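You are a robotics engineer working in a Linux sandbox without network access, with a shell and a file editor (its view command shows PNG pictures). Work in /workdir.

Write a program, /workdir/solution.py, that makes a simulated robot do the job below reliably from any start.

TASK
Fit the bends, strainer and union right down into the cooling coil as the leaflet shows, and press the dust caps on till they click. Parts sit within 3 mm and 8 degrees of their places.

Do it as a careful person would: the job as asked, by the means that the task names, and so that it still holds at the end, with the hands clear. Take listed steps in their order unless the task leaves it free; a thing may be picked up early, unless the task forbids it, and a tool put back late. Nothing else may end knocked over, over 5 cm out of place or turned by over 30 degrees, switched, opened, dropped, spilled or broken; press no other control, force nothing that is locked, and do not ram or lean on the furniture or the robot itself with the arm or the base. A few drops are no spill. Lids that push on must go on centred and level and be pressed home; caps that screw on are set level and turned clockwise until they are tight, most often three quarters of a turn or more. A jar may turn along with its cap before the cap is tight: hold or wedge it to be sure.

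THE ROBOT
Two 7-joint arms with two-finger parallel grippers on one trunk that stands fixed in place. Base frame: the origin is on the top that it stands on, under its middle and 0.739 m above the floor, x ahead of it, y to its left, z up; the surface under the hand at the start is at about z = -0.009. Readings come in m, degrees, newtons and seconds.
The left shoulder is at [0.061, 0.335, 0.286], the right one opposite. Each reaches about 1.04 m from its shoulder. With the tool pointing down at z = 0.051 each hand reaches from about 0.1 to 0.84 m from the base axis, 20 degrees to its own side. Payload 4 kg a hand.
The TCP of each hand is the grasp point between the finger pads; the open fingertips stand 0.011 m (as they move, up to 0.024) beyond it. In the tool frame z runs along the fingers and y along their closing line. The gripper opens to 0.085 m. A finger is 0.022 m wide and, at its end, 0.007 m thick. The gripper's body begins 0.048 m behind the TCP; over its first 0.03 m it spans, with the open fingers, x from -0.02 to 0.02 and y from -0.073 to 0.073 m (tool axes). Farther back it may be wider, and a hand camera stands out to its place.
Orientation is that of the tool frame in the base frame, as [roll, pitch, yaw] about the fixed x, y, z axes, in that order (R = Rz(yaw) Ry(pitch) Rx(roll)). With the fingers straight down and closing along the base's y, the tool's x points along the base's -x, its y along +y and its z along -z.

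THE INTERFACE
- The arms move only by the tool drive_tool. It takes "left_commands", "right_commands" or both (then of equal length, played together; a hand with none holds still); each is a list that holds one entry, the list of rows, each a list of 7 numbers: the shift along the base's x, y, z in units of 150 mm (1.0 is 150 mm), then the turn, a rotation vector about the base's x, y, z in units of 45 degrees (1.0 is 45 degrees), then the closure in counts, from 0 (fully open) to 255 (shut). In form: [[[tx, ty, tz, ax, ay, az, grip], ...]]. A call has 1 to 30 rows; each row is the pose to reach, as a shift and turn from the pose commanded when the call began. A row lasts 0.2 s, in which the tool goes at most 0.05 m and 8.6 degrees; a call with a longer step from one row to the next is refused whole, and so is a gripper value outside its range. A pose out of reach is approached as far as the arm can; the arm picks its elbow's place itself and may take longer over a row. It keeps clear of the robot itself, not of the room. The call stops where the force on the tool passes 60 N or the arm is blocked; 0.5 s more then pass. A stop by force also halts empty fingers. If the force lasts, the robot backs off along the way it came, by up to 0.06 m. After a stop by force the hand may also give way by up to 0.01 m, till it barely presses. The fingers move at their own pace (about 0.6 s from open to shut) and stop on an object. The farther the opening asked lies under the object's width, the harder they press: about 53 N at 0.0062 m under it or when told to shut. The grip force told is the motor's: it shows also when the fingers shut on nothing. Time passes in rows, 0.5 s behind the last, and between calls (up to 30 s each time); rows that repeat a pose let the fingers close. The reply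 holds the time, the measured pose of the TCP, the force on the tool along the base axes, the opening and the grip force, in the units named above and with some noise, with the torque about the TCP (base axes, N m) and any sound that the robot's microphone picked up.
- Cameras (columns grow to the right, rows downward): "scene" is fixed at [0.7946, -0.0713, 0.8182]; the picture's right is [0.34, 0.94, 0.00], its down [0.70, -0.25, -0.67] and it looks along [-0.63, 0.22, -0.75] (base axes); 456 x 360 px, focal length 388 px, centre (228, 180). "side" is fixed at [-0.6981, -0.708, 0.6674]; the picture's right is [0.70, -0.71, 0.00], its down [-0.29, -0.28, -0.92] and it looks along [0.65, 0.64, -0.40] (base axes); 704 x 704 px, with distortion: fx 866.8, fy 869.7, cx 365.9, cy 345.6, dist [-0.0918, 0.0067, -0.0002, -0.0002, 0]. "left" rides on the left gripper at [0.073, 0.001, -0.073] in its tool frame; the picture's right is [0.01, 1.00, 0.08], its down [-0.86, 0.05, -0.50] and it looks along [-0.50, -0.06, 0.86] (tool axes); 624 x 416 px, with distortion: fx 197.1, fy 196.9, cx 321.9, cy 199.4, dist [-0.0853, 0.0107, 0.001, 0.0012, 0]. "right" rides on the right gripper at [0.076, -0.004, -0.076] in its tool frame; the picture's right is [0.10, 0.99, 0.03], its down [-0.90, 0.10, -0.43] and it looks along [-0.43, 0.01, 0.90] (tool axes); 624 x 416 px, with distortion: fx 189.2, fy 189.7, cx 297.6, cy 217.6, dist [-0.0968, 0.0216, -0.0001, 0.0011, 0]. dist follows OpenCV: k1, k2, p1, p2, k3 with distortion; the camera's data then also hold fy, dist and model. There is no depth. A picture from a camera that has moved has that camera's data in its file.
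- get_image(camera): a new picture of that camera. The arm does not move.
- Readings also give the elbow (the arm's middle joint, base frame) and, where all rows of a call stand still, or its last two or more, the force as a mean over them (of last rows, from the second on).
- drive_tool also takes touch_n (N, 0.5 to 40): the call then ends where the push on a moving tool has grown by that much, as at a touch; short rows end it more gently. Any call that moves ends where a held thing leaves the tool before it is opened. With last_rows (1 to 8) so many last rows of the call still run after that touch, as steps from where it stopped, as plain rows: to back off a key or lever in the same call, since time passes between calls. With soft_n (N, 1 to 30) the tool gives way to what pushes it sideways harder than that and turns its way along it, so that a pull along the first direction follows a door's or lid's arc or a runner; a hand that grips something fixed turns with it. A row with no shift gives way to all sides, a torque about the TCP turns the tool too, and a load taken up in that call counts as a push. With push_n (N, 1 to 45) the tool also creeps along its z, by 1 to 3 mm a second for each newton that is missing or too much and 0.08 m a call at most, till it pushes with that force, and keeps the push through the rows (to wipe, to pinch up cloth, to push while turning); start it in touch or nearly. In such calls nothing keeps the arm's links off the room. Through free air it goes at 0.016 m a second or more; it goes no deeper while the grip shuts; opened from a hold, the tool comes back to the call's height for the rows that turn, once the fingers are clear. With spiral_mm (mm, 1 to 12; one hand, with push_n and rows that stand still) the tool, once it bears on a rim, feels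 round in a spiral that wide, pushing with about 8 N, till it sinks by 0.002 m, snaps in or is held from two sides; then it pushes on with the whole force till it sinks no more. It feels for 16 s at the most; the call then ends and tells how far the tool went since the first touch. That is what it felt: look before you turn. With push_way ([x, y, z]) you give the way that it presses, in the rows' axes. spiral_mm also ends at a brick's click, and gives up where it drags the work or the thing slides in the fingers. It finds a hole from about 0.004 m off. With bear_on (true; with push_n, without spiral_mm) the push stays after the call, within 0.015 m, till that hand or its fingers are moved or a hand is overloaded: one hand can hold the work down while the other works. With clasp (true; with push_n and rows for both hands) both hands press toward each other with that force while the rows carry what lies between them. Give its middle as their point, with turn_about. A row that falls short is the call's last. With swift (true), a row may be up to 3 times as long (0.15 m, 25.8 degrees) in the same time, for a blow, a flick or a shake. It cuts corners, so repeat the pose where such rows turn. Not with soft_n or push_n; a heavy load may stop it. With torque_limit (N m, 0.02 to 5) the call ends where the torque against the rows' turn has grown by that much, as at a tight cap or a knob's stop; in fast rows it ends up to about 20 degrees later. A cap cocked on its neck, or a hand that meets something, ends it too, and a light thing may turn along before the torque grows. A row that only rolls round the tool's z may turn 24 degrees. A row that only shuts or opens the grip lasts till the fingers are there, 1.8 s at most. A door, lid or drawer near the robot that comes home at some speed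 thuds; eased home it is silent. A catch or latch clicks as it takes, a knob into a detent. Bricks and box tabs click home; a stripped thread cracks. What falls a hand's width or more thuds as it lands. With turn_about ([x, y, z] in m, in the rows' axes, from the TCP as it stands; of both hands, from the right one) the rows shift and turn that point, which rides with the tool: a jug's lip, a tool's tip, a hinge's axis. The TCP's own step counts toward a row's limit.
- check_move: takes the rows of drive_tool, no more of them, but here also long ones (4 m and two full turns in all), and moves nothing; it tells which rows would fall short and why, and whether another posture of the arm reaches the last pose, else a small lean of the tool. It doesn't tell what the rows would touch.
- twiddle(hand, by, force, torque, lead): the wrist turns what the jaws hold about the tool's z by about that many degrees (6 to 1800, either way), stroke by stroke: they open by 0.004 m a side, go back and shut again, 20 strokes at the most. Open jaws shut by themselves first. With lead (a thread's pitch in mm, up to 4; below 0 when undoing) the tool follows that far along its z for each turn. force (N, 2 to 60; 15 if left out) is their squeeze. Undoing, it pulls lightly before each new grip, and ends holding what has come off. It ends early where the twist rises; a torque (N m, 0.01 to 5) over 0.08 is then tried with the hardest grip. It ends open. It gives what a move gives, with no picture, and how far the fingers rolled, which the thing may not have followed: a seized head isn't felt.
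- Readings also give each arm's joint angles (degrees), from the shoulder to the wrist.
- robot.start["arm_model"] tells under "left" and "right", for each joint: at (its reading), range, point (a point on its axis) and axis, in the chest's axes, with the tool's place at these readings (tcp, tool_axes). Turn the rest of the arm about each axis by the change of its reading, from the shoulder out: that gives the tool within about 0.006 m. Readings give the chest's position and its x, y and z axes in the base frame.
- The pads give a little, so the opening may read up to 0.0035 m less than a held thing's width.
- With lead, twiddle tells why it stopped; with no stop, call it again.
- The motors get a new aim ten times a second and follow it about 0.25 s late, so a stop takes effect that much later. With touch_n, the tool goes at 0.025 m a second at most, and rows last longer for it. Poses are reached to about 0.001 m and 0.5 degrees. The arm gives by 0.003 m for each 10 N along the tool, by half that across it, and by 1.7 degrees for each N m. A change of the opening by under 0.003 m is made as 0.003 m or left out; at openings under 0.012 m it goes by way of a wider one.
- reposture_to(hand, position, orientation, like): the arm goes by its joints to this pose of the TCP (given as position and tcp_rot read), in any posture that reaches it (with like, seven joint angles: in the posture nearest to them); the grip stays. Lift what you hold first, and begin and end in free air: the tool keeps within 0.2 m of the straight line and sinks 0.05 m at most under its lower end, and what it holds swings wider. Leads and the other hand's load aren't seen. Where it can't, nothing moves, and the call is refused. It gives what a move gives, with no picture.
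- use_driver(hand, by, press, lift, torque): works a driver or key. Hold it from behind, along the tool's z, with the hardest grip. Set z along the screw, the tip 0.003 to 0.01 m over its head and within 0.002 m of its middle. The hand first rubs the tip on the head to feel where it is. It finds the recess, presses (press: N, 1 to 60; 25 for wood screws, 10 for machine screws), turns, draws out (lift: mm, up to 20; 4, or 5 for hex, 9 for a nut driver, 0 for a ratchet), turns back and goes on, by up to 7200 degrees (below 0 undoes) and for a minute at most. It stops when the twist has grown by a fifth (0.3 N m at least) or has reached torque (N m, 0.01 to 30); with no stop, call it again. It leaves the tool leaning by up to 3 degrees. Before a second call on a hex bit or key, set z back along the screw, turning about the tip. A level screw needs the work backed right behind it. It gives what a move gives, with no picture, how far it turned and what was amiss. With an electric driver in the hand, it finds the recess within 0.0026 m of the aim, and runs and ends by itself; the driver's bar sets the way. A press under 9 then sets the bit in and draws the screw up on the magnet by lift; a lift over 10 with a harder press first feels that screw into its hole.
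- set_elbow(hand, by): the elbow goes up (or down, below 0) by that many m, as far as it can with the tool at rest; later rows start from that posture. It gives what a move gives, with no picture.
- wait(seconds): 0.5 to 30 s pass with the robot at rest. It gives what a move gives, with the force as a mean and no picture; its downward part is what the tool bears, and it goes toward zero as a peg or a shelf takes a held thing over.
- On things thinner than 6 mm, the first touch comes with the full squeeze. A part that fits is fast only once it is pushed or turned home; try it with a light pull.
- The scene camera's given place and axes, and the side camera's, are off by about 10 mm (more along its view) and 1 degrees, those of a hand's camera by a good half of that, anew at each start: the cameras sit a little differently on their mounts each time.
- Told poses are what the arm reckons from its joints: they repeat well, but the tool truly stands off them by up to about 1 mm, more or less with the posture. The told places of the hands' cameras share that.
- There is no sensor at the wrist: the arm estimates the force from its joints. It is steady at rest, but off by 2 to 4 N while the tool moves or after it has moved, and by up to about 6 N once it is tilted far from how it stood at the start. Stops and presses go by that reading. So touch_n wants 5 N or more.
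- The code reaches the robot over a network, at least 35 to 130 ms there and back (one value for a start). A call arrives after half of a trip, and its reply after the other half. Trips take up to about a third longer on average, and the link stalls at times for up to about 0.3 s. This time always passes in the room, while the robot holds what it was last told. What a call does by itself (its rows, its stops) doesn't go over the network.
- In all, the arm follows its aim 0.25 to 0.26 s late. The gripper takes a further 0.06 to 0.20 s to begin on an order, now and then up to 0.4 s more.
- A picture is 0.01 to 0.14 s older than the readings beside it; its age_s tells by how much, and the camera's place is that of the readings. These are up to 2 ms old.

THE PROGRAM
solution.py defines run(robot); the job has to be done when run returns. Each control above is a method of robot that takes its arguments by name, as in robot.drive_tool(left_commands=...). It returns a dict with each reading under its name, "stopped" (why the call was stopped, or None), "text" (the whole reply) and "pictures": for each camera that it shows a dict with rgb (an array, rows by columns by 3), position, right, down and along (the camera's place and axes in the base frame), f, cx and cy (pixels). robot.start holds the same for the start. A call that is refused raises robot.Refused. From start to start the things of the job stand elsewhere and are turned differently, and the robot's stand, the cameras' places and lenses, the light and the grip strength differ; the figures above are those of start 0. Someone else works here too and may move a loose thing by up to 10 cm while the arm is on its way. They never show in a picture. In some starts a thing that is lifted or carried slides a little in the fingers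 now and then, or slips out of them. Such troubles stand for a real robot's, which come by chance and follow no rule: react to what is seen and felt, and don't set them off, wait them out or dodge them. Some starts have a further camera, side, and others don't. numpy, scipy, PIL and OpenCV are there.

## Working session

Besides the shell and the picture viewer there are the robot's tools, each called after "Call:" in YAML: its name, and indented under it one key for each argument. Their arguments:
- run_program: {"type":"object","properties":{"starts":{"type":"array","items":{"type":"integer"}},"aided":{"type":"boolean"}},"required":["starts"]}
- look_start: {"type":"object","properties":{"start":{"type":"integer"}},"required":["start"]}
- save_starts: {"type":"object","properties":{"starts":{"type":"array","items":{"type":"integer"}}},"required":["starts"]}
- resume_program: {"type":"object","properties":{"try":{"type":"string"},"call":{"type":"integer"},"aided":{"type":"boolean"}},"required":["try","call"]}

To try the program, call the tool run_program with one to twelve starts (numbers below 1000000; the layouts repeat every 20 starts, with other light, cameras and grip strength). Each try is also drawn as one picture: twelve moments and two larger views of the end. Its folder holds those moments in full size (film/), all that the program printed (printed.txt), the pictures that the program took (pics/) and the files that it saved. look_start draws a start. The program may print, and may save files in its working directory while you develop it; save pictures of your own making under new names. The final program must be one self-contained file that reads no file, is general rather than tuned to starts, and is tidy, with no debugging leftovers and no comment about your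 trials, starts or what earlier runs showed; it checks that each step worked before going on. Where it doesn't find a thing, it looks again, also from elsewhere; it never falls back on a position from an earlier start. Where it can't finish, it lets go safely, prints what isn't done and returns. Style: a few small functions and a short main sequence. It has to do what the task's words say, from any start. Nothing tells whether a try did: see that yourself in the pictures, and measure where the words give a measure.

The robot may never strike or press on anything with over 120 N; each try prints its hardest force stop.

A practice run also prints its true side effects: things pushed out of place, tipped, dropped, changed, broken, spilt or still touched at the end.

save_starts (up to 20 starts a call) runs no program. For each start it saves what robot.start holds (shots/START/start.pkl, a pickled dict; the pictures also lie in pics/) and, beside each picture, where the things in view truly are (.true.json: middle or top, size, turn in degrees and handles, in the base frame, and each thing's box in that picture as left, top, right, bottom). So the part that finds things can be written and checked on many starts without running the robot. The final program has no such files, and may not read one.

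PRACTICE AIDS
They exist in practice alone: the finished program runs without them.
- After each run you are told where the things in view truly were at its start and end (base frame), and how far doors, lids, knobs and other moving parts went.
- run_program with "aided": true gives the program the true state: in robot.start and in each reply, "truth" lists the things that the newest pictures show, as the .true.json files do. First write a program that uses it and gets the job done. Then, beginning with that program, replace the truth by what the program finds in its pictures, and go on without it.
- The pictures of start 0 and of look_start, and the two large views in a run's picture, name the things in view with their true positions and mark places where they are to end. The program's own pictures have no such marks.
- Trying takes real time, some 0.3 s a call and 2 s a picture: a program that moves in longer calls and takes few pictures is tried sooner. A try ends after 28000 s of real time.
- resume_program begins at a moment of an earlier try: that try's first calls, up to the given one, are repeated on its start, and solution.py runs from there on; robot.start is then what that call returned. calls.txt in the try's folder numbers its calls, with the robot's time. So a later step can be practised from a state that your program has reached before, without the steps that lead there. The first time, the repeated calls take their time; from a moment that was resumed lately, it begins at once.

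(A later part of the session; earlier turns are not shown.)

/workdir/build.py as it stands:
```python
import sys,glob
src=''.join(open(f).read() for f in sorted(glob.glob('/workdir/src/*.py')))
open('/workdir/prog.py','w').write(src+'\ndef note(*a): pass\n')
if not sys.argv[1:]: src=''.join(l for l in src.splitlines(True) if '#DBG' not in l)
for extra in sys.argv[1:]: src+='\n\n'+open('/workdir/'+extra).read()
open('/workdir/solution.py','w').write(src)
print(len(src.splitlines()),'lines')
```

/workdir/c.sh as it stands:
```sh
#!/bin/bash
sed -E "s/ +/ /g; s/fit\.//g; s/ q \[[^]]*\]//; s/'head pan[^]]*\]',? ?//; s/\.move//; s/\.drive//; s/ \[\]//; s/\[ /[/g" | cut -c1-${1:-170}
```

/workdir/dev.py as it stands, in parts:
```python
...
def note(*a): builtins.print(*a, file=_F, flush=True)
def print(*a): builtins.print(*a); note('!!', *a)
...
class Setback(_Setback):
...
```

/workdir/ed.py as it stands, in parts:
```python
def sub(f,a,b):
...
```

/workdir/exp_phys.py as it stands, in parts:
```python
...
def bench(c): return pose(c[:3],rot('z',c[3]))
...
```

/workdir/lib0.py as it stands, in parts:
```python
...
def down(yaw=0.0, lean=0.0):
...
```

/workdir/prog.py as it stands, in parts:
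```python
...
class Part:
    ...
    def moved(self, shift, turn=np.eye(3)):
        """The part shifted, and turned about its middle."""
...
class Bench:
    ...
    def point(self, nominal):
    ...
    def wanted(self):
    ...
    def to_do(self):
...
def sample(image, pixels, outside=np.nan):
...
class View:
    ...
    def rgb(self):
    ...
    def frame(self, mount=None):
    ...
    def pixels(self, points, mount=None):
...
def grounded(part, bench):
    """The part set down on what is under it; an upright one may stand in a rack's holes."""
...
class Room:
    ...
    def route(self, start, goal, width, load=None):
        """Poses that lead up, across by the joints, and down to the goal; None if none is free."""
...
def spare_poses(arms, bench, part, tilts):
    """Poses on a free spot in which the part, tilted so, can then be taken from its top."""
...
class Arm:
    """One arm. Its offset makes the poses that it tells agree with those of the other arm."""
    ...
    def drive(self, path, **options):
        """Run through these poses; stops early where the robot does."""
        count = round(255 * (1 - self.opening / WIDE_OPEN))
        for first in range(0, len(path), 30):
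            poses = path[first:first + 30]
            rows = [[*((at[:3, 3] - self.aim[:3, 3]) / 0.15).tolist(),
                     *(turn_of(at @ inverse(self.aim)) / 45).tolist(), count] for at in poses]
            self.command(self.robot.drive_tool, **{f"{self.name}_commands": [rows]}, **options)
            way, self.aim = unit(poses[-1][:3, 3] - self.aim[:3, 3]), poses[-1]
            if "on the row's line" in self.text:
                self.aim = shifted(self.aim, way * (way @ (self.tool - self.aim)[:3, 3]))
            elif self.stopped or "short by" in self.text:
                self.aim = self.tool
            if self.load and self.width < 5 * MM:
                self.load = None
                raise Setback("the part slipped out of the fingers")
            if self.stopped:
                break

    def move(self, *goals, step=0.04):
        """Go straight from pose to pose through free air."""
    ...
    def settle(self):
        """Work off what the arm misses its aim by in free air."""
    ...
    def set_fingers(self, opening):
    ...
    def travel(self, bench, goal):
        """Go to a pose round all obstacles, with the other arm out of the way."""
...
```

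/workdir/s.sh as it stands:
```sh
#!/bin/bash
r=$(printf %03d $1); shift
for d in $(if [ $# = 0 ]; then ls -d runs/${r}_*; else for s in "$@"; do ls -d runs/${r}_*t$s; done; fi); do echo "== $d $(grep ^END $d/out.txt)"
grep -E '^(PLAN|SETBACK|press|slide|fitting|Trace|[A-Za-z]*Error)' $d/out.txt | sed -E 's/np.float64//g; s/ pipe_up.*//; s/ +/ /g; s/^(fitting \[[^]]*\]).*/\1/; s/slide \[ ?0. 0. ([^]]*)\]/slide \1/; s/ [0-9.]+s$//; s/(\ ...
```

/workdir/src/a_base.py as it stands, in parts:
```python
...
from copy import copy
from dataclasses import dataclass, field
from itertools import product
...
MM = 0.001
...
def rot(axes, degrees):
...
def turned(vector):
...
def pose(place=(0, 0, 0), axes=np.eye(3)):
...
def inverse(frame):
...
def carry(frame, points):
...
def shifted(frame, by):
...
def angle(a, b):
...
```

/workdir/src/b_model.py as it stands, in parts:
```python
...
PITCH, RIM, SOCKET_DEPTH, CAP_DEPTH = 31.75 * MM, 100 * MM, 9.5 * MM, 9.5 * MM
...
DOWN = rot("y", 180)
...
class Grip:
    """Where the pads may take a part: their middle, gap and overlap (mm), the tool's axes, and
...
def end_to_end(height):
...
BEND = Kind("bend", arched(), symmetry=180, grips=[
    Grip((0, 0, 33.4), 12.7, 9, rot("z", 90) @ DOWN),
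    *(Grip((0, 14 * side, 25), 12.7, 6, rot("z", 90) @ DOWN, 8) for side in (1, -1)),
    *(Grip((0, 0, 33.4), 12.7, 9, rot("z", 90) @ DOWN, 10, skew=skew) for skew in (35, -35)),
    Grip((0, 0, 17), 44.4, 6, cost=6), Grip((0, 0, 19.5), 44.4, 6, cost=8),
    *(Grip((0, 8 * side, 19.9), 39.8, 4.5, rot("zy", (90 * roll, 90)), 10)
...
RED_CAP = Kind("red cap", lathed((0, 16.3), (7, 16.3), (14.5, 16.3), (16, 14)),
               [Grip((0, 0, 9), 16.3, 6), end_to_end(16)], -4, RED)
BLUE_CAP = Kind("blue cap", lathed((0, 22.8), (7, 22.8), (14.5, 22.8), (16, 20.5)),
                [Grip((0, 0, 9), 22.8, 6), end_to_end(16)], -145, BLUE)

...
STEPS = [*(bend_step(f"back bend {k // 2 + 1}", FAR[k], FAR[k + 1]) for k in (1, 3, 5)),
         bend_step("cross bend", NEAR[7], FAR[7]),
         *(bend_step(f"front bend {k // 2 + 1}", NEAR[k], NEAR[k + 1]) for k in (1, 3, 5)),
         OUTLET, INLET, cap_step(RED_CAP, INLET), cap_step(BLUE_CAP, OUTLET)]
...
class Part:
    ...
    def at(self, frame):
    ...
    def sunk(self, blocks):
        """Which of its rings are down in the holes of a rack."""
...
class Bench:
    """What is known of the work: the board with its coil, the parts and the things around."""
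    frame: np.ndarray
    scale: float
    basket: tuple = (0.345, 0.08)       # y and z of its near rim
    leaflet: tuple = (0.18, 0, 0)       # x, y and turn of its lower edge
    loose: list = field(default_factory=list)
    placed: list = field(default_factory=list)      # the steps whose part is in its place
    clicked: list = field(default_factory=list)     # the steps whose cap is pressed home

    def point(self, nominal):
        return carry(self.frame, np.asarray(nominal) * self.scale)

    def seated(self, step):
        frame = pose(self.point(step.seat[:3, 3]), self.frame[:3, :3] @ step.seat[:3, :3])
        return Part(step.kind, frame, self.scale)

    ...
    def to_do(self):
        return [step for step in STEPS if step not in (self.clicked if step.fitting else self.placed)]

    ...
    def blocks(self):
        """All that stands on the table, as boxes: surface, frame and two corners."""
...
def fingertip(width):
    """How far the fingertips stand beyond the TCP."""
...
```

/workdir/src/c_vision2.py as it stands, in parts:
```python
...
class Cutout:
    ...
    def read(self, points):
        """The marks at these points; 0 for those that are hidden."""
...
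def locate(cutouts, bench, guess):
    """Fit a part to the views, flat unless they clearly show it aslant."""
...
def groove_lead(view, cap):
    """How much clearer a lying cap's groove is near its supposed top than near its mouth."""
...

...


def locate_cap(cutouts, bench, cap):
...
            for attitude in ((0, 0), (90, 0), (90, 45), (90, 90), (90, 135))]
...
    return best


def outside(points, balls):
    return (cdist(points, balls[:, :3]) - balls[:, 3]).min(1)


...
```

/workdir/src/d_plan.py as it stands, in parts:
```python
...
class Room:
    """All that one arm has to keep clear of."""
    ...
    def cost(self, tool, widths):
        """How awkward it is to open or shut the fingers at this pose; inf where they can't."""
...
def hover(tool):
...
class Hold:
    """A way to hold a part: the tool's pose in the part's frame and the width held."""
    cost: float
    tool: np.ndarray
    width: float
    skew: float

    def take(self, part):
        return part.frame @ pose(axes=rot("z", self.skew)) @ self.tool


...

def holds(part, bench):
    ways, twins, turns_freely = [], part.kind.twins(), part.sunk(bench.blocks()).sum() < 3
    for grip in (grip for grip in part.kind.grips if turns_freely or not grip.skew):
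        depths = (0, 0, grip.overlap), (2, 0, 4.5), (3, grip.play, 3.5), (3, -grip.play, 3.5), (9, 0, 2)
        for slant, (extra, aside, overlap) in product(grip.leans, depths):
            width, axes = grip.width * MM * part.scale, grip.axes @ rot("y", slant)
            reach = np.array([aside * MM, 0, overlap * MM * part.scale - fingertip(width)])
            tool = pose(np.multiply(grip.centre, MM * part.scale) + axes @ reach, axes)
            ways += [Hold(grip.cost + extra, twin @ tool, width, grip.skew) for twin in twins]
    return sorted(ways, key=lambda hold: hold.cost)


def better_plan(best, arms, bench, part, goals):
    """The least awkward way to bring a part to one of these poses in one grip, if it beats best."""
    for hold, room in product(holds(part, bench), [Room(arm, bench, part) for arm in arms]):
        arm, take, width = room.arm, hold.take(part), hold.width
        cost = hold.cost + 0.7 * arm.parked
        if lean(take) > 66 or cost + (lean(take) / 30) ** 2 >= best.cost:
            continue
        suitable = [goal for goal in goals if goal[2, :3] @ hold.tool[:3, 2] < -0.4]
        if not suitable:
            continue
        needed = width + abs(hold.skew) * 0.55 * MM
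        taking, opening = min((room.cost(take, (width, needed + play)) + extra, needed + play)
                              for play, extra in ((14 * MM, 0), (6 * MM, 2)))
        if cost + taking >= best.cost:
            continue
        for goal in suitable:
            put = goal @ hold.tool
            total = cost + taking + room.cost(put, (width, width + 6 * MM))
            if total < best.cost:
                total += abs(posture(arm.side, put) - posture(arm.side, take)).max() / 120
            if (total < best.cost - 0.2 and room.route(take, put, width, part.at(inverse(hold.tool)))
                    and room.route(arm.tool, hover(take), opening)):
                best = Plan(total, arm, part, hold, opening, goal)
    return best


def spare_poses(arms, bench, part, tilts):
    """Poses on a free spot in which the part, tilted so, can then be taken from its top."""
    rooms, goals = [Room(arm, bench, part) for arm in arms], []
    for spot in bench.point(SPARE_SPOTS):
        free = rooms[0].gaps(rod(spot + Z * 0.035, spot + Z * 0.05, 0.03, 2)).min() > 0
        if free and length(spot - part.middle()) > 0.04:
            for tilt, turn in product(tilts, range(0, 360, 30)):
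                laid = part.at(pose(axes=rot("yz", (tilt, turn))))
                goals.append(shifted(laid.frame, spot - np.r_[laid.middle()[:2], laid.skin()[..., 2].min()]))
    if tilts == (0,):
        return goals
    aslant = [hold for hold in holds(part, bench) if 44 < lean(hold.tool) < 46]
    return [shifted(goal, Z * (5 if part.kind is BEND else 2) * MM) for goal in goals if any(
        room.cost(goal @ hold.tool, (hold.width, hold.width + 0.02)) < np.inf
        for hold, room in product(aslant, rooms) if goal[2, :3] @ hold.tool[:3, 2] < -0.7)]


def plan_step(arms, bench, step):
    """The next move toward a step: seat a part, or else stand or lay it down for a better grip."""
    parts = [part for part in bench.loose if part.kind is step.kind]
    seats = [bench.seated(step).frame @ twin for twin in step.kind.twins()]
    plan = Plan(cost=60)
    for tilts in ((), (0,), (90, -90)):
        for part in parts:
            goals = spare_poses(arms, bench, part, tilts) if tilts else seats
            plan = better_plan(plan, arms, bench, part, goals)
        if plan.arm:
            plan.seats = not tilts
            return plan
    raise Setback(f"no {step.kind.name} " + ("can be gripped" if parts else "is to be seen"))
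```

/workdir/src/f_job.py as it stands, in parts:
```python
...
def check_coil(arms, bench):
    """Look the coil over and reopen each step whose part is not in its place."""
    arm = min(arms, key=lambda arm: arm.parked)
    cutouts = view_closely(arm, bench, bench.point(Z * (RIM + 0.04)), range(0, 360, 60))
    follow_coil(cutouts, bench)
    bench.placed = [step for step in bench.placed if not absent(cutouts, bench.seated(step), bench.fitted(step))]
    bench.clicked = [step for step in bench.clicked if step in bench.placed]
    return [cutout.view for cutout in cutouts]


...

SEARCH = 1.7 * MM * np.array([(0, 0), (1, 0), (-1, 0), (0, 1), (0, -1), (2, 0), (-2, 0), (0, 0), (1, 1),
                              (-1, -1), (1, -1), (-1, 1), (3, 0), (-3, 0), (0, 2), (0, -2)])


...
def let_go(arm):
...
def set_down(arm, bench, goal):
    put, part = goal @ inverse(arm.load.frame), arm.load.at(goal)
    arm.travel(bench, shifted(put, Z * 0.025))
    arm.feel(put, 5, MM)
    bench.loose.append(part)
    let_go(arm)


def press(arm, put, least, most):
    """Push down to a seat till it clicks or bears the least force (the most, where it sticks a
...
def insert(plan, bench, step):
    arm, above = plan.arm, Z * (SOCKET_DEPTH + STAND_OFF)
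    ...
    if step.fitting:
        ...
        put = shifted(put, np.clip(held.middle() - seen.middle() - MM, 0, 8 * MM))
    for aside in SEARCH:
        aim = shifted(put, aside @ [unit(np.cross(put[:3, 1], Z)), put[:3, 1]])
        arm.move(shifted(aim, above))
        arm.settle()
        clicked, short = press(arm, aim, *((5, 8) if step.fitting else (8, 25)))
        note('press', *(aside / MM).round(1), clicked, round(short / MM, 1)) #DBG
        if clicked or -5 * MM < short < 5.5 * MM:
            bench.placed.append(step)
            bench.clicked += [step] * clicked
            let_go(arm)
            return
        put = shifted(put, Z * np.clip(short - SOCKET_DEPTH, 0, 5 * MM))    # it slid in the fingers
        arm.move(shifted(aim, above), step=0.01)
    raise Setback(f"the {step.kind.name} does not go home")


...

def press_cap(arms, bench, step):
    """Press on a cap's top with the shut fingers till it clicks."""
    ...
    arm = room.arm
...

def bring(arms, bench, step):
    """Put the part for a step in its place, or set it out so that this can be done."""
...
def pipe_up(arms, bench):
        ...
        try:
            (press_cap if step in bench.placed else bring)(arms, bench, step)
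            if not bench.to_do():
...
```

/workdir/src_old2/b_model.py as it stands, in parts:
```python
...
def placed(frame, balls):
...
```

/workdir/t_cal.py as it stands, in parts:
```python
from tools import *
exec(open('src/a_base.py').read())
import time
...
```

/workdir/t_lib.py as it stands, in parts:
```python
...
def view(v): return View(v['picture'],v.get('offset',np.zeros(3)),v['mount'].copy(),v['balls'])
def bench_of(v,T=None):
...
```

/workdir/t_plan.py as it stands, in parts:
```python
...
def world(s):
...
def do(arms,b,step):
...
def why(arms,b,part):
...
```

View /workdir/v/caps2.png

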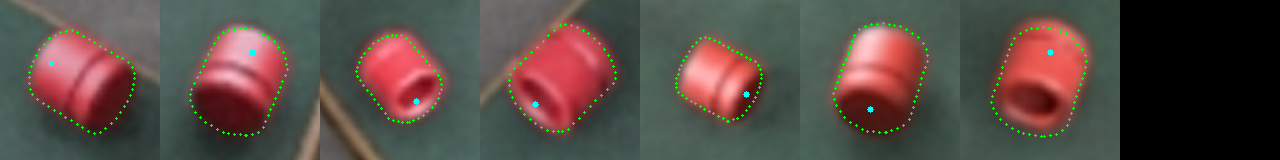

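```bash
cd /workdir && python3 - <<'E'
s=open('src/c_vision2.py').read()
a=s.index('def top_shading'); b=s.index('def outside')
s=s[:a]+'''def top_unevenness(cutouts, cap):
    disc = np.multiply.outer((0.15, 0.4, 0.65), cap.kind.rings[0]).reshape(-1, 3)
    top = carry(cap.frame, (disc + Z * cap.kind.height) * cap.scale)
    return np.median([np.log(sample(cutout.view.rgb.mean(-1), cutout.view.pixels(top), 0) + 8).std()
                      for cutout in cutouts if cutout.read(top).any(1).mean() > 0.95] or [0])


def locate_cap(cutouts, bench, cap):
    """A cap's outline hardly tells how it lies; its even top and the groove under it do."""
    fits = [locate(cutouts, bench, cap.moved(0, rot("yz", attitude) @ cap.frame[:3, :3].T))
            for attitude in ((0, 0), (90, 0), (90, 45), (90, 90), (90, 135))]
    note('top', round(top_unevenness(cutouts, fits[0]), 3), [(round(angle(p.frame[:3, 2], Z)), round(p.area), round(float(sum(groove_lead(cutout.view, p) for cutout in cutouts)), 2)) for p in fits]) #DBG
    if fits[0].frame[2, 2] > 0.7 and top_unevenness(cutouts, fits[0]) < 0.06:
        return fits[0]
    best = max(fits, key=lambda fit: fit.area * (1.08 if abs(fit.frame[2, 2]) > 0.7 else 1))
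    upward, lead = best.frame[2, 2], sum(groove_lead(cutout.view, best) for cutout in cutouts)
    if upward > 0.7 or upward > -0.7 and lead < 0:
        best.frame = best.moved(0, turned(180 * best.frame[:3, 0])).frame
    return best


'''+s[b:]
open('src/c_vision2.py','w').write(s)
from ed import sub
sub('src/a_base.py','import dataclass, field, replace','import dataclass, field')
E
python3 build.py dev.py; cat > t_cap5.py <<'E'
from t_cap import *
n=0
for r,s,t,b,C,fits in pickle.load(open(f'/tmp/caps{sys.argv[1]}.pkl','rb')):
    p=locate_cap(C,b,fits[2]); tilt=angle(p.frame[:3,2],Z); n+=1
    if abs(tilt-t['tilt'])>3: print(r,s,t['name'][:3],t['tilt'],round(tilt),'%.2f'%p.share)
print(n)
E
python3 t_cap5.py 0 > /tmp/a.txt & python3 t_cap5.py 1; wait; cat /tmp/a.txt; cat t_drop.py
```

```text
1533 lines
36
13 10 blu 0 4 0.70
13 10 blu 0 5 0.62
54
from t_plan import *
rng=np.random.default_rng(int(sys.argv[1])); n=0; bad=0; t0=time.time(); tot=0
while n<int(sys.argv[2]):
    s=int(rng.integers(20)); arms,b=world(s); k=int(rng.choice([3,6,6,7,8,9,10])); b.placed=STEPS[:k]; step=STEPS[k]
    b.loose=[p for p in b.loose if p.kind is not BEND and p.kind is not step.kind and p.kind in b.wanted()]
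    xy=rng.uniform((-.13,-.3),(.16,.3)); tilt=rng.choice([0,90,90,90]+[180]*(k>8))
    p=grounded(Part(step.kind,pose(b.point([*xy,0.15]),rot('yz',(tilt,rng.uniform(0,360)))),b.scale),b)
    if Room(arms[0],b).gaps(p.balls()+(0,0,.012,0)).min()<0 or p.middle()[2]>.06: continue
    if abs(xy[0])<.075 and abs(xy[1])<.17 and p.skin()[...,2].min()>b.frame[2,3]+.01: continue
    b.loose.append(p); n+=1; o=do(arms,b,step); tot+=len(o)
    if 'FAIL' in o[-1]: bad+=1; print(s,step.name,xy.round(3),tilt,(b.frame[:3,:3].T@p.frame[:3,2]).round(1),' '.join(o),flush=True)
print('bad',bad,'of',n,'moves',tot,'%.0fs'%(time.time()-t0))
```

```bash
cd /workdir; rm /tmp/caps?.pkl; (timeout 550 python3 t_drop.py 1 45 > /tmp/a.txt & timeout 550 python3 t_drop.py 2 45; wait; cat /tmp/a.txt) | ./c.sh 200
```

```text
17 red cap [0.029 0.175] 90 [1. -0. 0.] FAIL[([294.0, 243.0, 15.0], 90)]
3 red cap [0.149 -0.292] 180 [0. -0. -1.] FAIL[([462.0, -175.0, 18.0], 180)]
bad 2 of 45 moves 69 87s
4 red cap [0.149 -0.21 ] 180 [-0. 0. -1.] FAIL[([445.0, -122.0, 12.0], 180)]
16 red cap [-0.082 -0.075] 180 [-0. 0. -1.] FAIL[([226.0, -42.0, 17.0], 180)]
0 strainer [-0.078 -0.062] 90 [-0.1 1. 0. ] FAIL[([150.0, -12.0, 11.0], 90)]
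0 red cap [0.06 -0.041] 180 [-0. -0. -1.] FAIL[([284.0, -23.0, 10.0], 180)]
14 red cap [0.043 0.251] 180 [-0. 0. -1.] FAIL[([273.0, 308.0, 26.0], 180)]
10 red cap [-0.002 -0.174] 90 [1. 0.1 0. ] FAIL[([338.0, -228.0, 15.0], 90)]
bad 6 of 45 moves 69 108s
```

```bash
cd /workdir && for s in 16 1; do grep -B16 -A2 -E "^press 0 False 4\.[69]" runs/016_start$s/out.txt | grep -vE "park|swing|picture|look_at" | sed -E 's/pipe_up.bring.//; s/.command//; s/\["[a-z]* joints allow.*//; s/, "[a-z]* joints allow.*//' | ./c.sh 200; done
```

```text
absent? bend 0.83 666
 #268 607.2 r pick.feel [297.2 -388.3 22.1] f [-2.4 -1.2 -0.2] w 0.058 
 #269 609.0 r pick.set_fingers [297.1 -388.3 22.3] f [-2.6 -0.9 -0.1] w 0.044 
 #270 610.7 r pick.feel [297.1 -388.9 46.9] f [-0.7 -1.7 -0.3] w 0.044 
 #271 617.5 r insert.travel [295.8 -63.1 193.8] f [0.2 -1.2 0.6] w 0.044 
 #272 619.0 r insert.travel [276.6 -27.6 146.9] f [-0.1 0. 1.6] w 0.044 
 #273 620.0 r insert [276.8 -27.5 147.3] f [0. 0.2 1.7] w 0.044 
 #274 623.6 r insert.press.feel [277.5 -27.1 129.1] f [-1.6 -0.9 2.3] w 0.044 
 #275 624.9 r insert.press.feel [277.5 -27.1 129. ] f [-0.3 -0.6 2.7] w 0.044 
 #276 625.8 r insert.press [277.4 -27.1 128.9] f [0.1 -1.7 6.9] w 0.044 
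 #277 626.7 r insert.press [277.3 -27.1 128.8] f [-2.1 -1.7 13.9] w 0.044 
 #278 627.7 r insert.press [277.2 -27. 128.7] f [-2.7 -2.4 18.7] w 0.044 
 #279 628.6 r insert.press [277.1 -27. 128.6] f [-3.6 -3.6 25.6] w 0.044 
 #280 629.6 r insert.press [277. -27. 128.5] f [-2.7 -2. 30. ] w 0.044 
 #281 630.5 r insert.press [277.3 -27.1 128.8] f [0.4 -0.3 3.1] w 0.044 
press 0 False 4.9
 #282 632.1 r insert.let_go.set_fingers [277.1 -27.1 128.6] f [-0.4 -0.3 2. ] w 0.0512 
 #283 633.4 r insert.let_go [241.3 -24.3 163.7] f [-0.3 0.7 0.3] w 0.0512 
 #356 857.4 r pick.travel [410.4 -47.3 66.6] f [1.6 -1. 0.9] w 0.056 
absent? bend 0.95 955
 #358 860.6 r pick.feel [393. -16.3 31.5] f [2.5 -1.2 0.4] w 0.056 
 #359 862.3 r pick.set_fingers [392.7 -16.2 31.6] f [2.4 -1.2 0.6] w 0.0416 
 #360 864.3 r pick.feel [393.2 -16.2 56.3] f [1.4 -0.7 0.4] w 0.0416 
 #361 870.5 r insert.travel [253.6 -61.9 138.9] f [-3.4 2.1 0.2] w 0.0416 
 #362 871.4 r insert [253.7 -61.6 139.1] f [-3.5 2.2 0.3] w 0.0416 
 #363 875.1 r insert.press.feel [255.1 -60.6 120.5] f [-1.7 0.5 -0.6] w 0.0416 
 #364 876.3 r insert.press.feel [255. -60.6 120.4] f [-0.4 1.3 0.1] w 0.0416 
 #365 877.2 r insert.press [254.9 -60.6 120.3] f [-1.2 0.7 4.8] w 0.0416 
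 #366 878.2 r insert.press [254.8 -60.7 120.2] f [-2.1 1.9 13.3] w 0.0416 
 #367 879.1 r insert.press [254.7 -60.7 120.1] f [-2.6 1.6 18.7] w 0.0416 
 #368 880.1 r insert.press [254.5 -60.8 120.2] f [-3.5 1.4 27. ] w 0.0416 
 #369 880.9 r insert.press [254.8 -60.9 120.5] f [-0.5 1.4 1.3] w 0.0416 
press 0 False 4.6
 #370 883.0 r insert.let_go.set_fingers [254.7 -60.9 120.5] f [-3.8 -1.1 0.6] w 0.0486 
 #371 884.3 r insert.let_go [218.2 -61.5 155.7] f [-3.4 2.1 -0.5] w 0.0493 
```

```bash
cd /workdir && python3 - <<'E'
from ed import sub
import re
f='src/b_model.py'
sub(f,"    clicked: list = field(default_factory=list)     # the steps whose cap is pressed home","    home: list = field(default_factory=list)        # and those where it is felt to be right down")
sub(f,"return [step for step in STEPS if step not in (self.clicked if step.fitting else self.placed)]","return [step for step in STEPS if step not in self.home]")
f='src/f_job.py'
sub(f,"bench.clicked = [step for step in bench.clicked if step in bench.placed]","bench.home = [step for step in bench.home if step in bench.placed]")
sub(f,'''SEARCH = 1.7 * MM * np.array([(0, 0), (1, 0), (-1, 0), (0, 1), (0, -1), (2, 0), (-2, 0), (0, 0), (1, 1),
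                              (-1, -1), (1, -1), (-1, 1), (3, 0), (-3, 0), (0, 2), (0, -2)])
''','''SEARCH = 1.7 * MM * np.array([(0, 0), (1, 0), (-1, 0), (0, 1), (0, -1), (2, 0), (-2, 0), (0, 0), (3, 0), (-3, 0),
                              (1, 1), (-1, -1), (1, -1), (-1, 1), (0, 2), (0, -2), (4, 0), (-4, 0), (0, 0)])
''')
sub(f,'''    for aside in SEARCH:
''','''    rim = 0
    for aside in SEARCH:
''')
sub(f,'''press(arm, aim, *((5, 8) if step.fitting else (8, 25)))''','''press(arm, aim, 6, 9)''')
sub(f,'''        if clicked or -5 * MM < short < 5.5 * MM:
            bench.placed.append(step)
            bench.clicked += [step] * clicked
            let_go(arm)
            return
        put = shifted(put, Z * np.clip(short - SOCKET_DEPTH, 0, 5 * MM))    # it slid in the fingers
''','''        if clicked or -5 * MM < short < 5.5 * MM or rim > 0 and short < rim - 6.5 * MM:
            bench.placed.append(step)
            if clicked or not step.fitting and abs(short) < 2 * MM:
                bench.home.append(step)
            let_go(arm)
            return
        rim = max(rim, short)
''')
s=open(f).read(); a=s.index('def press_cap'); b=s.index('def bring')
s=s[:a]+'''def press_home(arms, bench, step):
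    """Press on a part's top with the shut fingers till it is right down; a cap, till it clicks."""
    top = carry(bench.seated(step).frame, Z * step.kind.height * bench.scale)
    tools = [pose(top + Z * fingertip(0), rot("z", heading) @ DOWN) for heading in range(0, 360, 30)]
    room, tool = min(product([Room(arm, bench) for arm in arms], tools), key=lambda way: (
        way[0].cost(shifted(way[1], Z * 0.015), (0, 0)) + 5 * way[0].arm.parked))
    arm = room.arm
    arm.set_fingers(0)
    arm.travel(bench, shifted(tool, Z * 0.02))
    arm.settle()
    clicked, short = press(arm, tool, *((50, 50) if step.fitting else (8, 30)))
    note('press top', clicked, round(short / MM, 1)) #DBG
    arm.move(hover(tool), step=0.01)
    if not (clicked or abs(short) < 2.5 * MM):
        if not step.fitting:
            bench.placed.remove(step)
        raise Setback(f"the {step.kind.name} does not go right down")
    bench.home.append(step)


'''+s[b:]
s=s.replace('(press_cap if','(press_home if')
open(f,'w').write(s)

f='src/d_plan.py'
sub(f,'''    """A way to hold a part: the tool's pose in the part's frame and the width held."""
    cost: float
    tool: np.ndarray
    width: float
    skew: float

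    def take(self, part):
        return part.frame @ pose(axes=rot("z", self.skew)) @ self.tool
''','''    """A way to hold a part: the tool's pose and the pads' place in the part's frame, the width
    held, and how far askew the fingers come down."""
    cost: float
    tool: np.ndarray
    centre: np.ndarray
    width: float
    skew: float

    def take(self, part):
        centre = carry(part.frame, self.centre)
        return pose(centre, rot("z", self.skew)) @ shifted(part.frame @ self.tool, -centre)
''')
s=open(f).read(); a=s.index('def holds'); b=s.index('def better_plan')
s=s[:a]+'''def holds(part, bench, askew=False):
    ways, twins, turns_freely = [], part.kind.twins(), part.sunk(bench.blocks()).sum() < 3
    for grip in part.kind.grips:
        skews = [20, -20, 40, -40] if askew and grip.play else [grip.skew]
        centre, width = np.multiply(grip.centre, MM * part.scale), grip.width * MM * part.scale
        depths = (0, 0, grip.overlap), (2, 0, 4.5), (3, grip.play, 3.5), (3, -grip.play, 3.5), (9, 0, 2)
        for slant, (extra, aside, overlap) in product(grip.leans, depths):
            axes = grip.axes @ rot("y", slant)
            tool = pose(centre + axes @ (aside * MM, 0, overlap * MM * part.scale - fingertip(width)), axes)
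            ways += [Hold(grip.cost + extra + (skew / 25) ** 2, twin @ tool, carry(twin, centre), width, skew)
                     for twin, skew in product(twins, skews) if turns_freely or not skew]
    return sorted(ways, key=lambda hold: hold.cost)


'''+s[b:]
open(f,'w').write(s)
sub('src/b_model.py','rot("z", 90) @ DOWN, 10, skew=skew)','rot("z", 90) @ DOWN, 8, skew=skew)')
sub(f,'def better_plan(best, arms, bench, part, goals):','def better_plan(best, arms, bench, part, goals, askew):')
sub(f,'product(holds(part, bench), [Room','product(holds(part, bench, askew), [Room')
sub(f,'''        suitable = [goal for goal in goals if goal[2, :3] @ hold.tool[:3, 2] < -0.4]
        if not suitable:
            continue
''','''        _, sideways, upward = (goals[:, 2, :3] @ hold.tool[:3, :3]).T
        suitable = goals[(upward < -0.4) & (abs(sideways) < 0.6)]
        if not len(suitable):
            continue
''')
sub(f,'abs(hold.skew) * 0.55 * MM','abs(hold.skew) * 0.6 * MM')
sub(f,'''    return [shifted(goal, Z * (5 if part.kind is BEND else 2) * MM) for goal in goals if any(
        room.cost(goal @ hold.tool, (hold.width, hold.width + 0.02)) < np.inf
        for hold, room in product(aslant, rooms) if goal[2, :3] @ hold.tool[:3, 2] < -0.7)]
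''','''    goals = [goal for goal in goals if any(
        room.cost(goal @ hold.tool, (hold.width, hold.width + 0.02)) < np.inf
        for hold, room in product(aslant, rooms) if goal[2, :3] @ hold.tool[:3, 2] < -0.7)]
    return [shifted(goal @ twin, Z * (5 if part.kind is BEND else 2) * MM)
            for goal, twin in product(goals, part.kind.twins()[::2])]
''')
sub(f,'''    for tilts in ((), (0,), (90, -90)):''','''    for tilts, askew in (((), False), ((0,), False), ((90, -90), False), ((90, -90), True)):''')
sub(f,'plan = better_plan(plan, arms, bench, part, goals)','plan = better_plan(plan, arms, bench, part, np.reshape(goals, (-1, 4, 4)), askew)')
E
python3 build.py dev.py; (timeout 550 python3 t_drop.py 1 45 > /tmp/a.txt & timeout 550 python3 t_drop.py 2 45; wait; cat /tmp/a.txt) | ./c.sh 200
```

```text
1545 lines
17 red cap [0.029 0.175] 90 [1. -0. 0.] FAIL[([294.0, 243.0, 15.0], 90)]
3 red cap [0.149 -0.292] 180 [0. -0. -1.] FAIL[([462.0, -175.0, 18.0], 180)]
bad 2 of 45 moves 69 96s
4 red cap [0.149 -0.21 ] 180 [-0. 0. -1.] FAIL[([445.0, -122.0, 12.0], 180)]
16 red cap [-0.082 -0.075] 180 [-0. 0. -1.] FAIL[([226.0, -42.0, 17.0], 180)]
0 strainer [-0.078 -0.062] 90 [-0.1 1. 0. ] FAIL[([150.0, -12.0, 11.0], 90)]
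0 red cap [0.06 -0.041] 180 [-0. -0. -1.] FAIL[([284.0, -23.0, 10.0], 180)]
14 red cap [0.043 0.251] 180 [-0. 0. -1.] FAIL[([273.0, 308.0, 26.0], 180)]
10 red cap [-0.002 -0.174] 90 [1. 0.1 0. ] FAIL[([338.0, -228.0, 15.0], 90)]
bad 6 of 45 moves 69 141s
```

```bash
cd /workdir && cat > t_why.py <<'E'
from t_plan import *
for s,k,xy,tilt,turn in ((3,9,(.149,-.292),180,0),(14,9,(.043,.251),180,0),(0,8,(-.078,-.062),90,95),(10,9,(-.002,-.174),90,5),(0,9,(.06,-.041),180,0)):
    arms,b=world(s); b.placed=STEPS[:k]; step=STEPS[k]
    b.loose=[p for p in b.loose if p.kind is not BEND and p.kind is not step.kind and p.kind in b.wanted()]
    p=grounded(Part(step.kind,pose(b.point([*xy,0.15]),b.frame[:3,:3]@rot('yz',(tilt,turn))),b.scale),b); b.loose.append(p)
    print(s,step.name,tilt,round(b.scale,3)); why(arms,b,p); print('  goals',len(spare_poses(arms,b,p,(90,-90))))
D=log(18,26); v=D['views'][-1]; arms,_=world(6); b=bench_of(v); b.home=b.placed[:]
p=[p for p in b.loose if p.kind is BEND][0]; why(arms,b,p); print(do(arms,b,b.to_do()[0]))
E
python3 t_why.py | ./c.sh 200
```

```text
3 red cap 180 0.94
 right [(1.9, 'board', 60, 15, 3.0), (1.9, 'board', 60, 15, 3.0), (1.9, 'board', 60, 15, 3.0), (1.9, 'board', 60, 15, 3.0), (1.9, 'board', 60, 15, 3.0)]
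 left [(1.9, 'board', 60, 15, 3.0), (1.8, 'board', 45, 15, 3.0), (1.8, 'board', 45, 15, 3.0), (1.8, 'board', 45, 15, 3.0), (1.8, 'board', 45, 15, 3.0)]
 goals 984
14 red cap 180 0.944
 right [(1.8, 'wood', 45, 15, 3.0), (1.8, 'wood', 45, 15, 3.0), (1.8, 'wood', 45, 15, 3.0), (1.8, 'wood', 45, 15, 3.0), (1.8, 'wood', 45, 15, 3.0)]
 left [(1.8, 'wood', 45, 15, 3.0), (1.8, 'wood', 45, 15, 3.0), (1.8, 'wood', 45, 15, 3.0), (1.8, 'wood', 45, 15, 3.0), (1.8, 'wood', 45, 15, 3.0)]
 goals 1104
0 strainer 90 0.95
 right [(-6.7, 'STAND', 52, 18, 9.0), (-7.2, 'STAND', 52, 18, 2.0), (-8.6, 'board', 52, 18, 0.0), (-8.9, 'STAND', 52, 18, 9.0), (-10.0, 'STAND', 52, 18, 3.0)]
 left [(-3.6, 'steel', 33, 18, 15.0), (-4.1, 'label', 21, 18, 9.0), (-4.5, 'label', 33, 18, 9.0), (-4.5, 'board', 33, 18, 8.0), (-5.2, 'board', 41, 18, 15.0)]
 goals 1008
10 red cap 90 0.988
 right [(-7.1, 'part', 0, 16, 12.0), (-7.1, 'part', 0, 16, 12.0), (-7.1, 'part', 0, 16, 10.0), (-7.1, 'part', 0, 16, 10.0), (-7.2, 'part', 0, 16, 19.0)]
 left [(-7.9, 'part', 0, 16, 13.0), (-7.9, 'part', 0, 16, 13.0), (-8.9, 'wood', 0, 16, 13.0), (-8.9, 'wood', 0, 16, 13.0), (-9.2, 'part', 0, 16, 19.0)]
 goals 1248
0 red cap 180 0.95
 right [(-4.9, 'leaflet', 45, 15, 9.0), (-5.0, 'leaflet', 45, 15, 9.0), (-5.4, 'steel', 45, 15, 2.0), (-5.4, 'steel', 45, 15, 2.0), (-5.4, 'steel', 45, 15, 2.0)]
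 left [(-3.7, 'steel', 45, 15, 9.0), (-4.9, 'leaflet', 45, 15, 9.0), (-5.0, 'leaflet', 45, 15, 9.0), (-5.4, 'steel', 45, 15, 2.0), (-5.4, 'steel', 45, 15, 2.0)]
 goals 984
 right [(-2.2, 'steel', 24, 37, 19.0), (-2.8, 'steel', 24, 37, 12.0), (-2.8, 'steel', 24, 37, 10.0), (-3.3, 'steel', 12, 37, 13.0), (-3.7, 'wood', 24, 37, 13.0)]
 left [(-1.8, 'steel', 39, 37, 19.0), (-1.8, 'steel', 39, 37, 19.0), (-1.8, 'steel', 39, 37, 19.0), (-1.8, 'steel', 39, 37, 19.0), (-2.2, 'steel', 24, 37, 19.0)]
['r*26/22,30 w42 g3.9', 'r*18/30,60 w42 g4.0', 'r2/0,0']
```

```bash
cd /workdir && python3 - <<'E'
from ed import sub
f='src/b_model.py'
sub(f,"[Grip((0, 0, 9), 16.3, 6), end_to_end(16)]","[Grip((0, 0, 9), 16.3, 6), Grip((0, 0, 4), 16.3, 3, cost=8), end_to_end(16)]")
sub(f,"[Grip((0, 0, 9), 22.8, 6), end_to_end(16)]","[Grip((0, 0, 9), 22.8, 6), Grip((0, 0, 4), 22.8, 3, cost=8), end_to_end(16)]")
f='src/d_plan.py'
sub(f,"    if tilts == (0,):","    if 90 not in tilts:")
sub(f,'''    return [shifted(goal @ twin, Z * (5 if part.kind is BEND else 2) * MM)
            for goal, twin in product(goals, part.kind.twins()[::2])]
''','''    return [shifted(goal @ twin, Z * 5 * MM) for goal, twin in product(goals, part.kind.twins()[::2])]
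''')
sub(f,'''    for tilts, askew in (((), False), ((0,), False), ((90, -90), False), ((90, -90), True)):''','''    for tilts, askew in ([], False), ([0], False), ([90, -90], False), ([90, -90], True), ([180], False):''')
f='src/f_job.py'
sub(f,'''    put, part = goal @ inverse(arm.load.frame), arm.load.at(goal)
''','''    part = grounded(arm.load.at(goal), bench)
    put = part.frame @ inverse(arm.load.frame)
''')
E
python3 build.py dev.py; (timeout 570 python3 t_drop.py 1 130 > /tmp/a.txt & timeout 570 python3 t_drop.py 2 130; wait; cat /tmp/a.txt) | ./c.sh 200
```

```text
1545 lines
17 red cap [0.029 0.175] 90 [1. -0. 0.] FAIL[([294.0, 243.0, 15.0], 90)]
14 red cap [0.071 -0.019] 90 [-0.4 0.9 0. ] FAIL[([300.0, 61.0, 19.0], 90)]
14 blue cap [-0.119 -0.046] 90 [-0.1 -1. 0. ] FAIL[([123.0, 18.0, 10.0], 90)]
bad 3 of 130 moves 198 517s
0 strainer [-0.078 -0.062] 90 [-0.1 1. 0. ] FAIL[([150.0, -12.0, 11.0], 90)]
0 red cap [0.06 -0.041] 180 [-0. -0. -1.] FAIL[([284.0, -23.0, 10.0], 180)]
10 red cap [-0.002 -0.174] 90 [1. 0.1 0. ] FAIL[([338.0, -228.0, 15.0], 90)]
16 red cap [0.01 0.172] 90 [-0.9 -0.3 0. ] FAIL[([331.0, 193.0, 18.0], 90)]
8 red cap [-0.067 -0.002] 180 [0. 0. -1.] FAIL[([205.0, -37.0, 10.0], 180)]
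bad 5 of 130 moves 210 475s
```

```bash
cd /workdir && cat > dev_drop.py <<'E'
# ======== dev: test the recovery by opening the fingers in mid-carry
_travel = Arm.travel; _D = {}
def _travel2(s, bench, goal):
    if 'rng' not in _D:
        _D['rng'] = r = np.random.default_rng(int(abs(bench.frame[0, 3]) * 1e7))
        _D['todo'] = set(r.choice(7, 1).tolist() + r.choice([7, 8, 9, 10], 3, replace=False).tolist())
    k = len(bench.home)
    if s.load and k in _D['todo']:
        _D['todo'].remove(k)
        across = Room(s, bench).route(s.tool, goal, s.width, s.load)
        if across:
            n = int(_D['rng'].uniform(0.15, 1) * len(across)) + 1
            s.move(*across[:n]); note('DROP', s.load.kind.name, (carry(inverse(bench.frame), s.tool[:3, 3]) * 1000).round())
            s.set_fingers(s.width + 0.006); s.set_fingers(0)
    _travel(s, bench, goal)
Arm.travel = _travel2
E
sed -i 's/(PLAN|SETBACK|/(PLAN|DROP|SETBACK|/' s.sh; python3 build.py dev.py dev_drop.py; (timeout 570 python3 mock.py 2 | tail -7 & timeout 570 python3 t_plan.py 0 1 6 10 16 17 19; wait)
```

```text
1563 lines
0 17s r15/30,30 w12 g4.8
1 24s r*12/0,0 w42 g5.2 r*19/45,45 w42 g7.9 r3/15,15 r*18/15,15 w37 g4.0 r*20/45,45 w42 g7.9 r2/15,15
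6 18s r2/15,15 r*12/0,0 w12 g2.3 r*18/30,60 w42 g4.0 l15/30,60 w15 g2.9
All parts are fitted.
2 calls 325 misses [0, 0, 0, 0, 0, 0, 0, 0, 0, 0, 0]
10 14s r14/30,60 w16 g4.0
16 16s r*23/6,20 w13 g2.6 r21/45,45 w44 g8.3
17 18s r2/15,15 r*15/15,15 w41 g2.6 l20/60,30 w41 g7.5 l12/30,30 w15 g1.2
19 17s l2/15,15 l11/36,60 w12 g16.6
```

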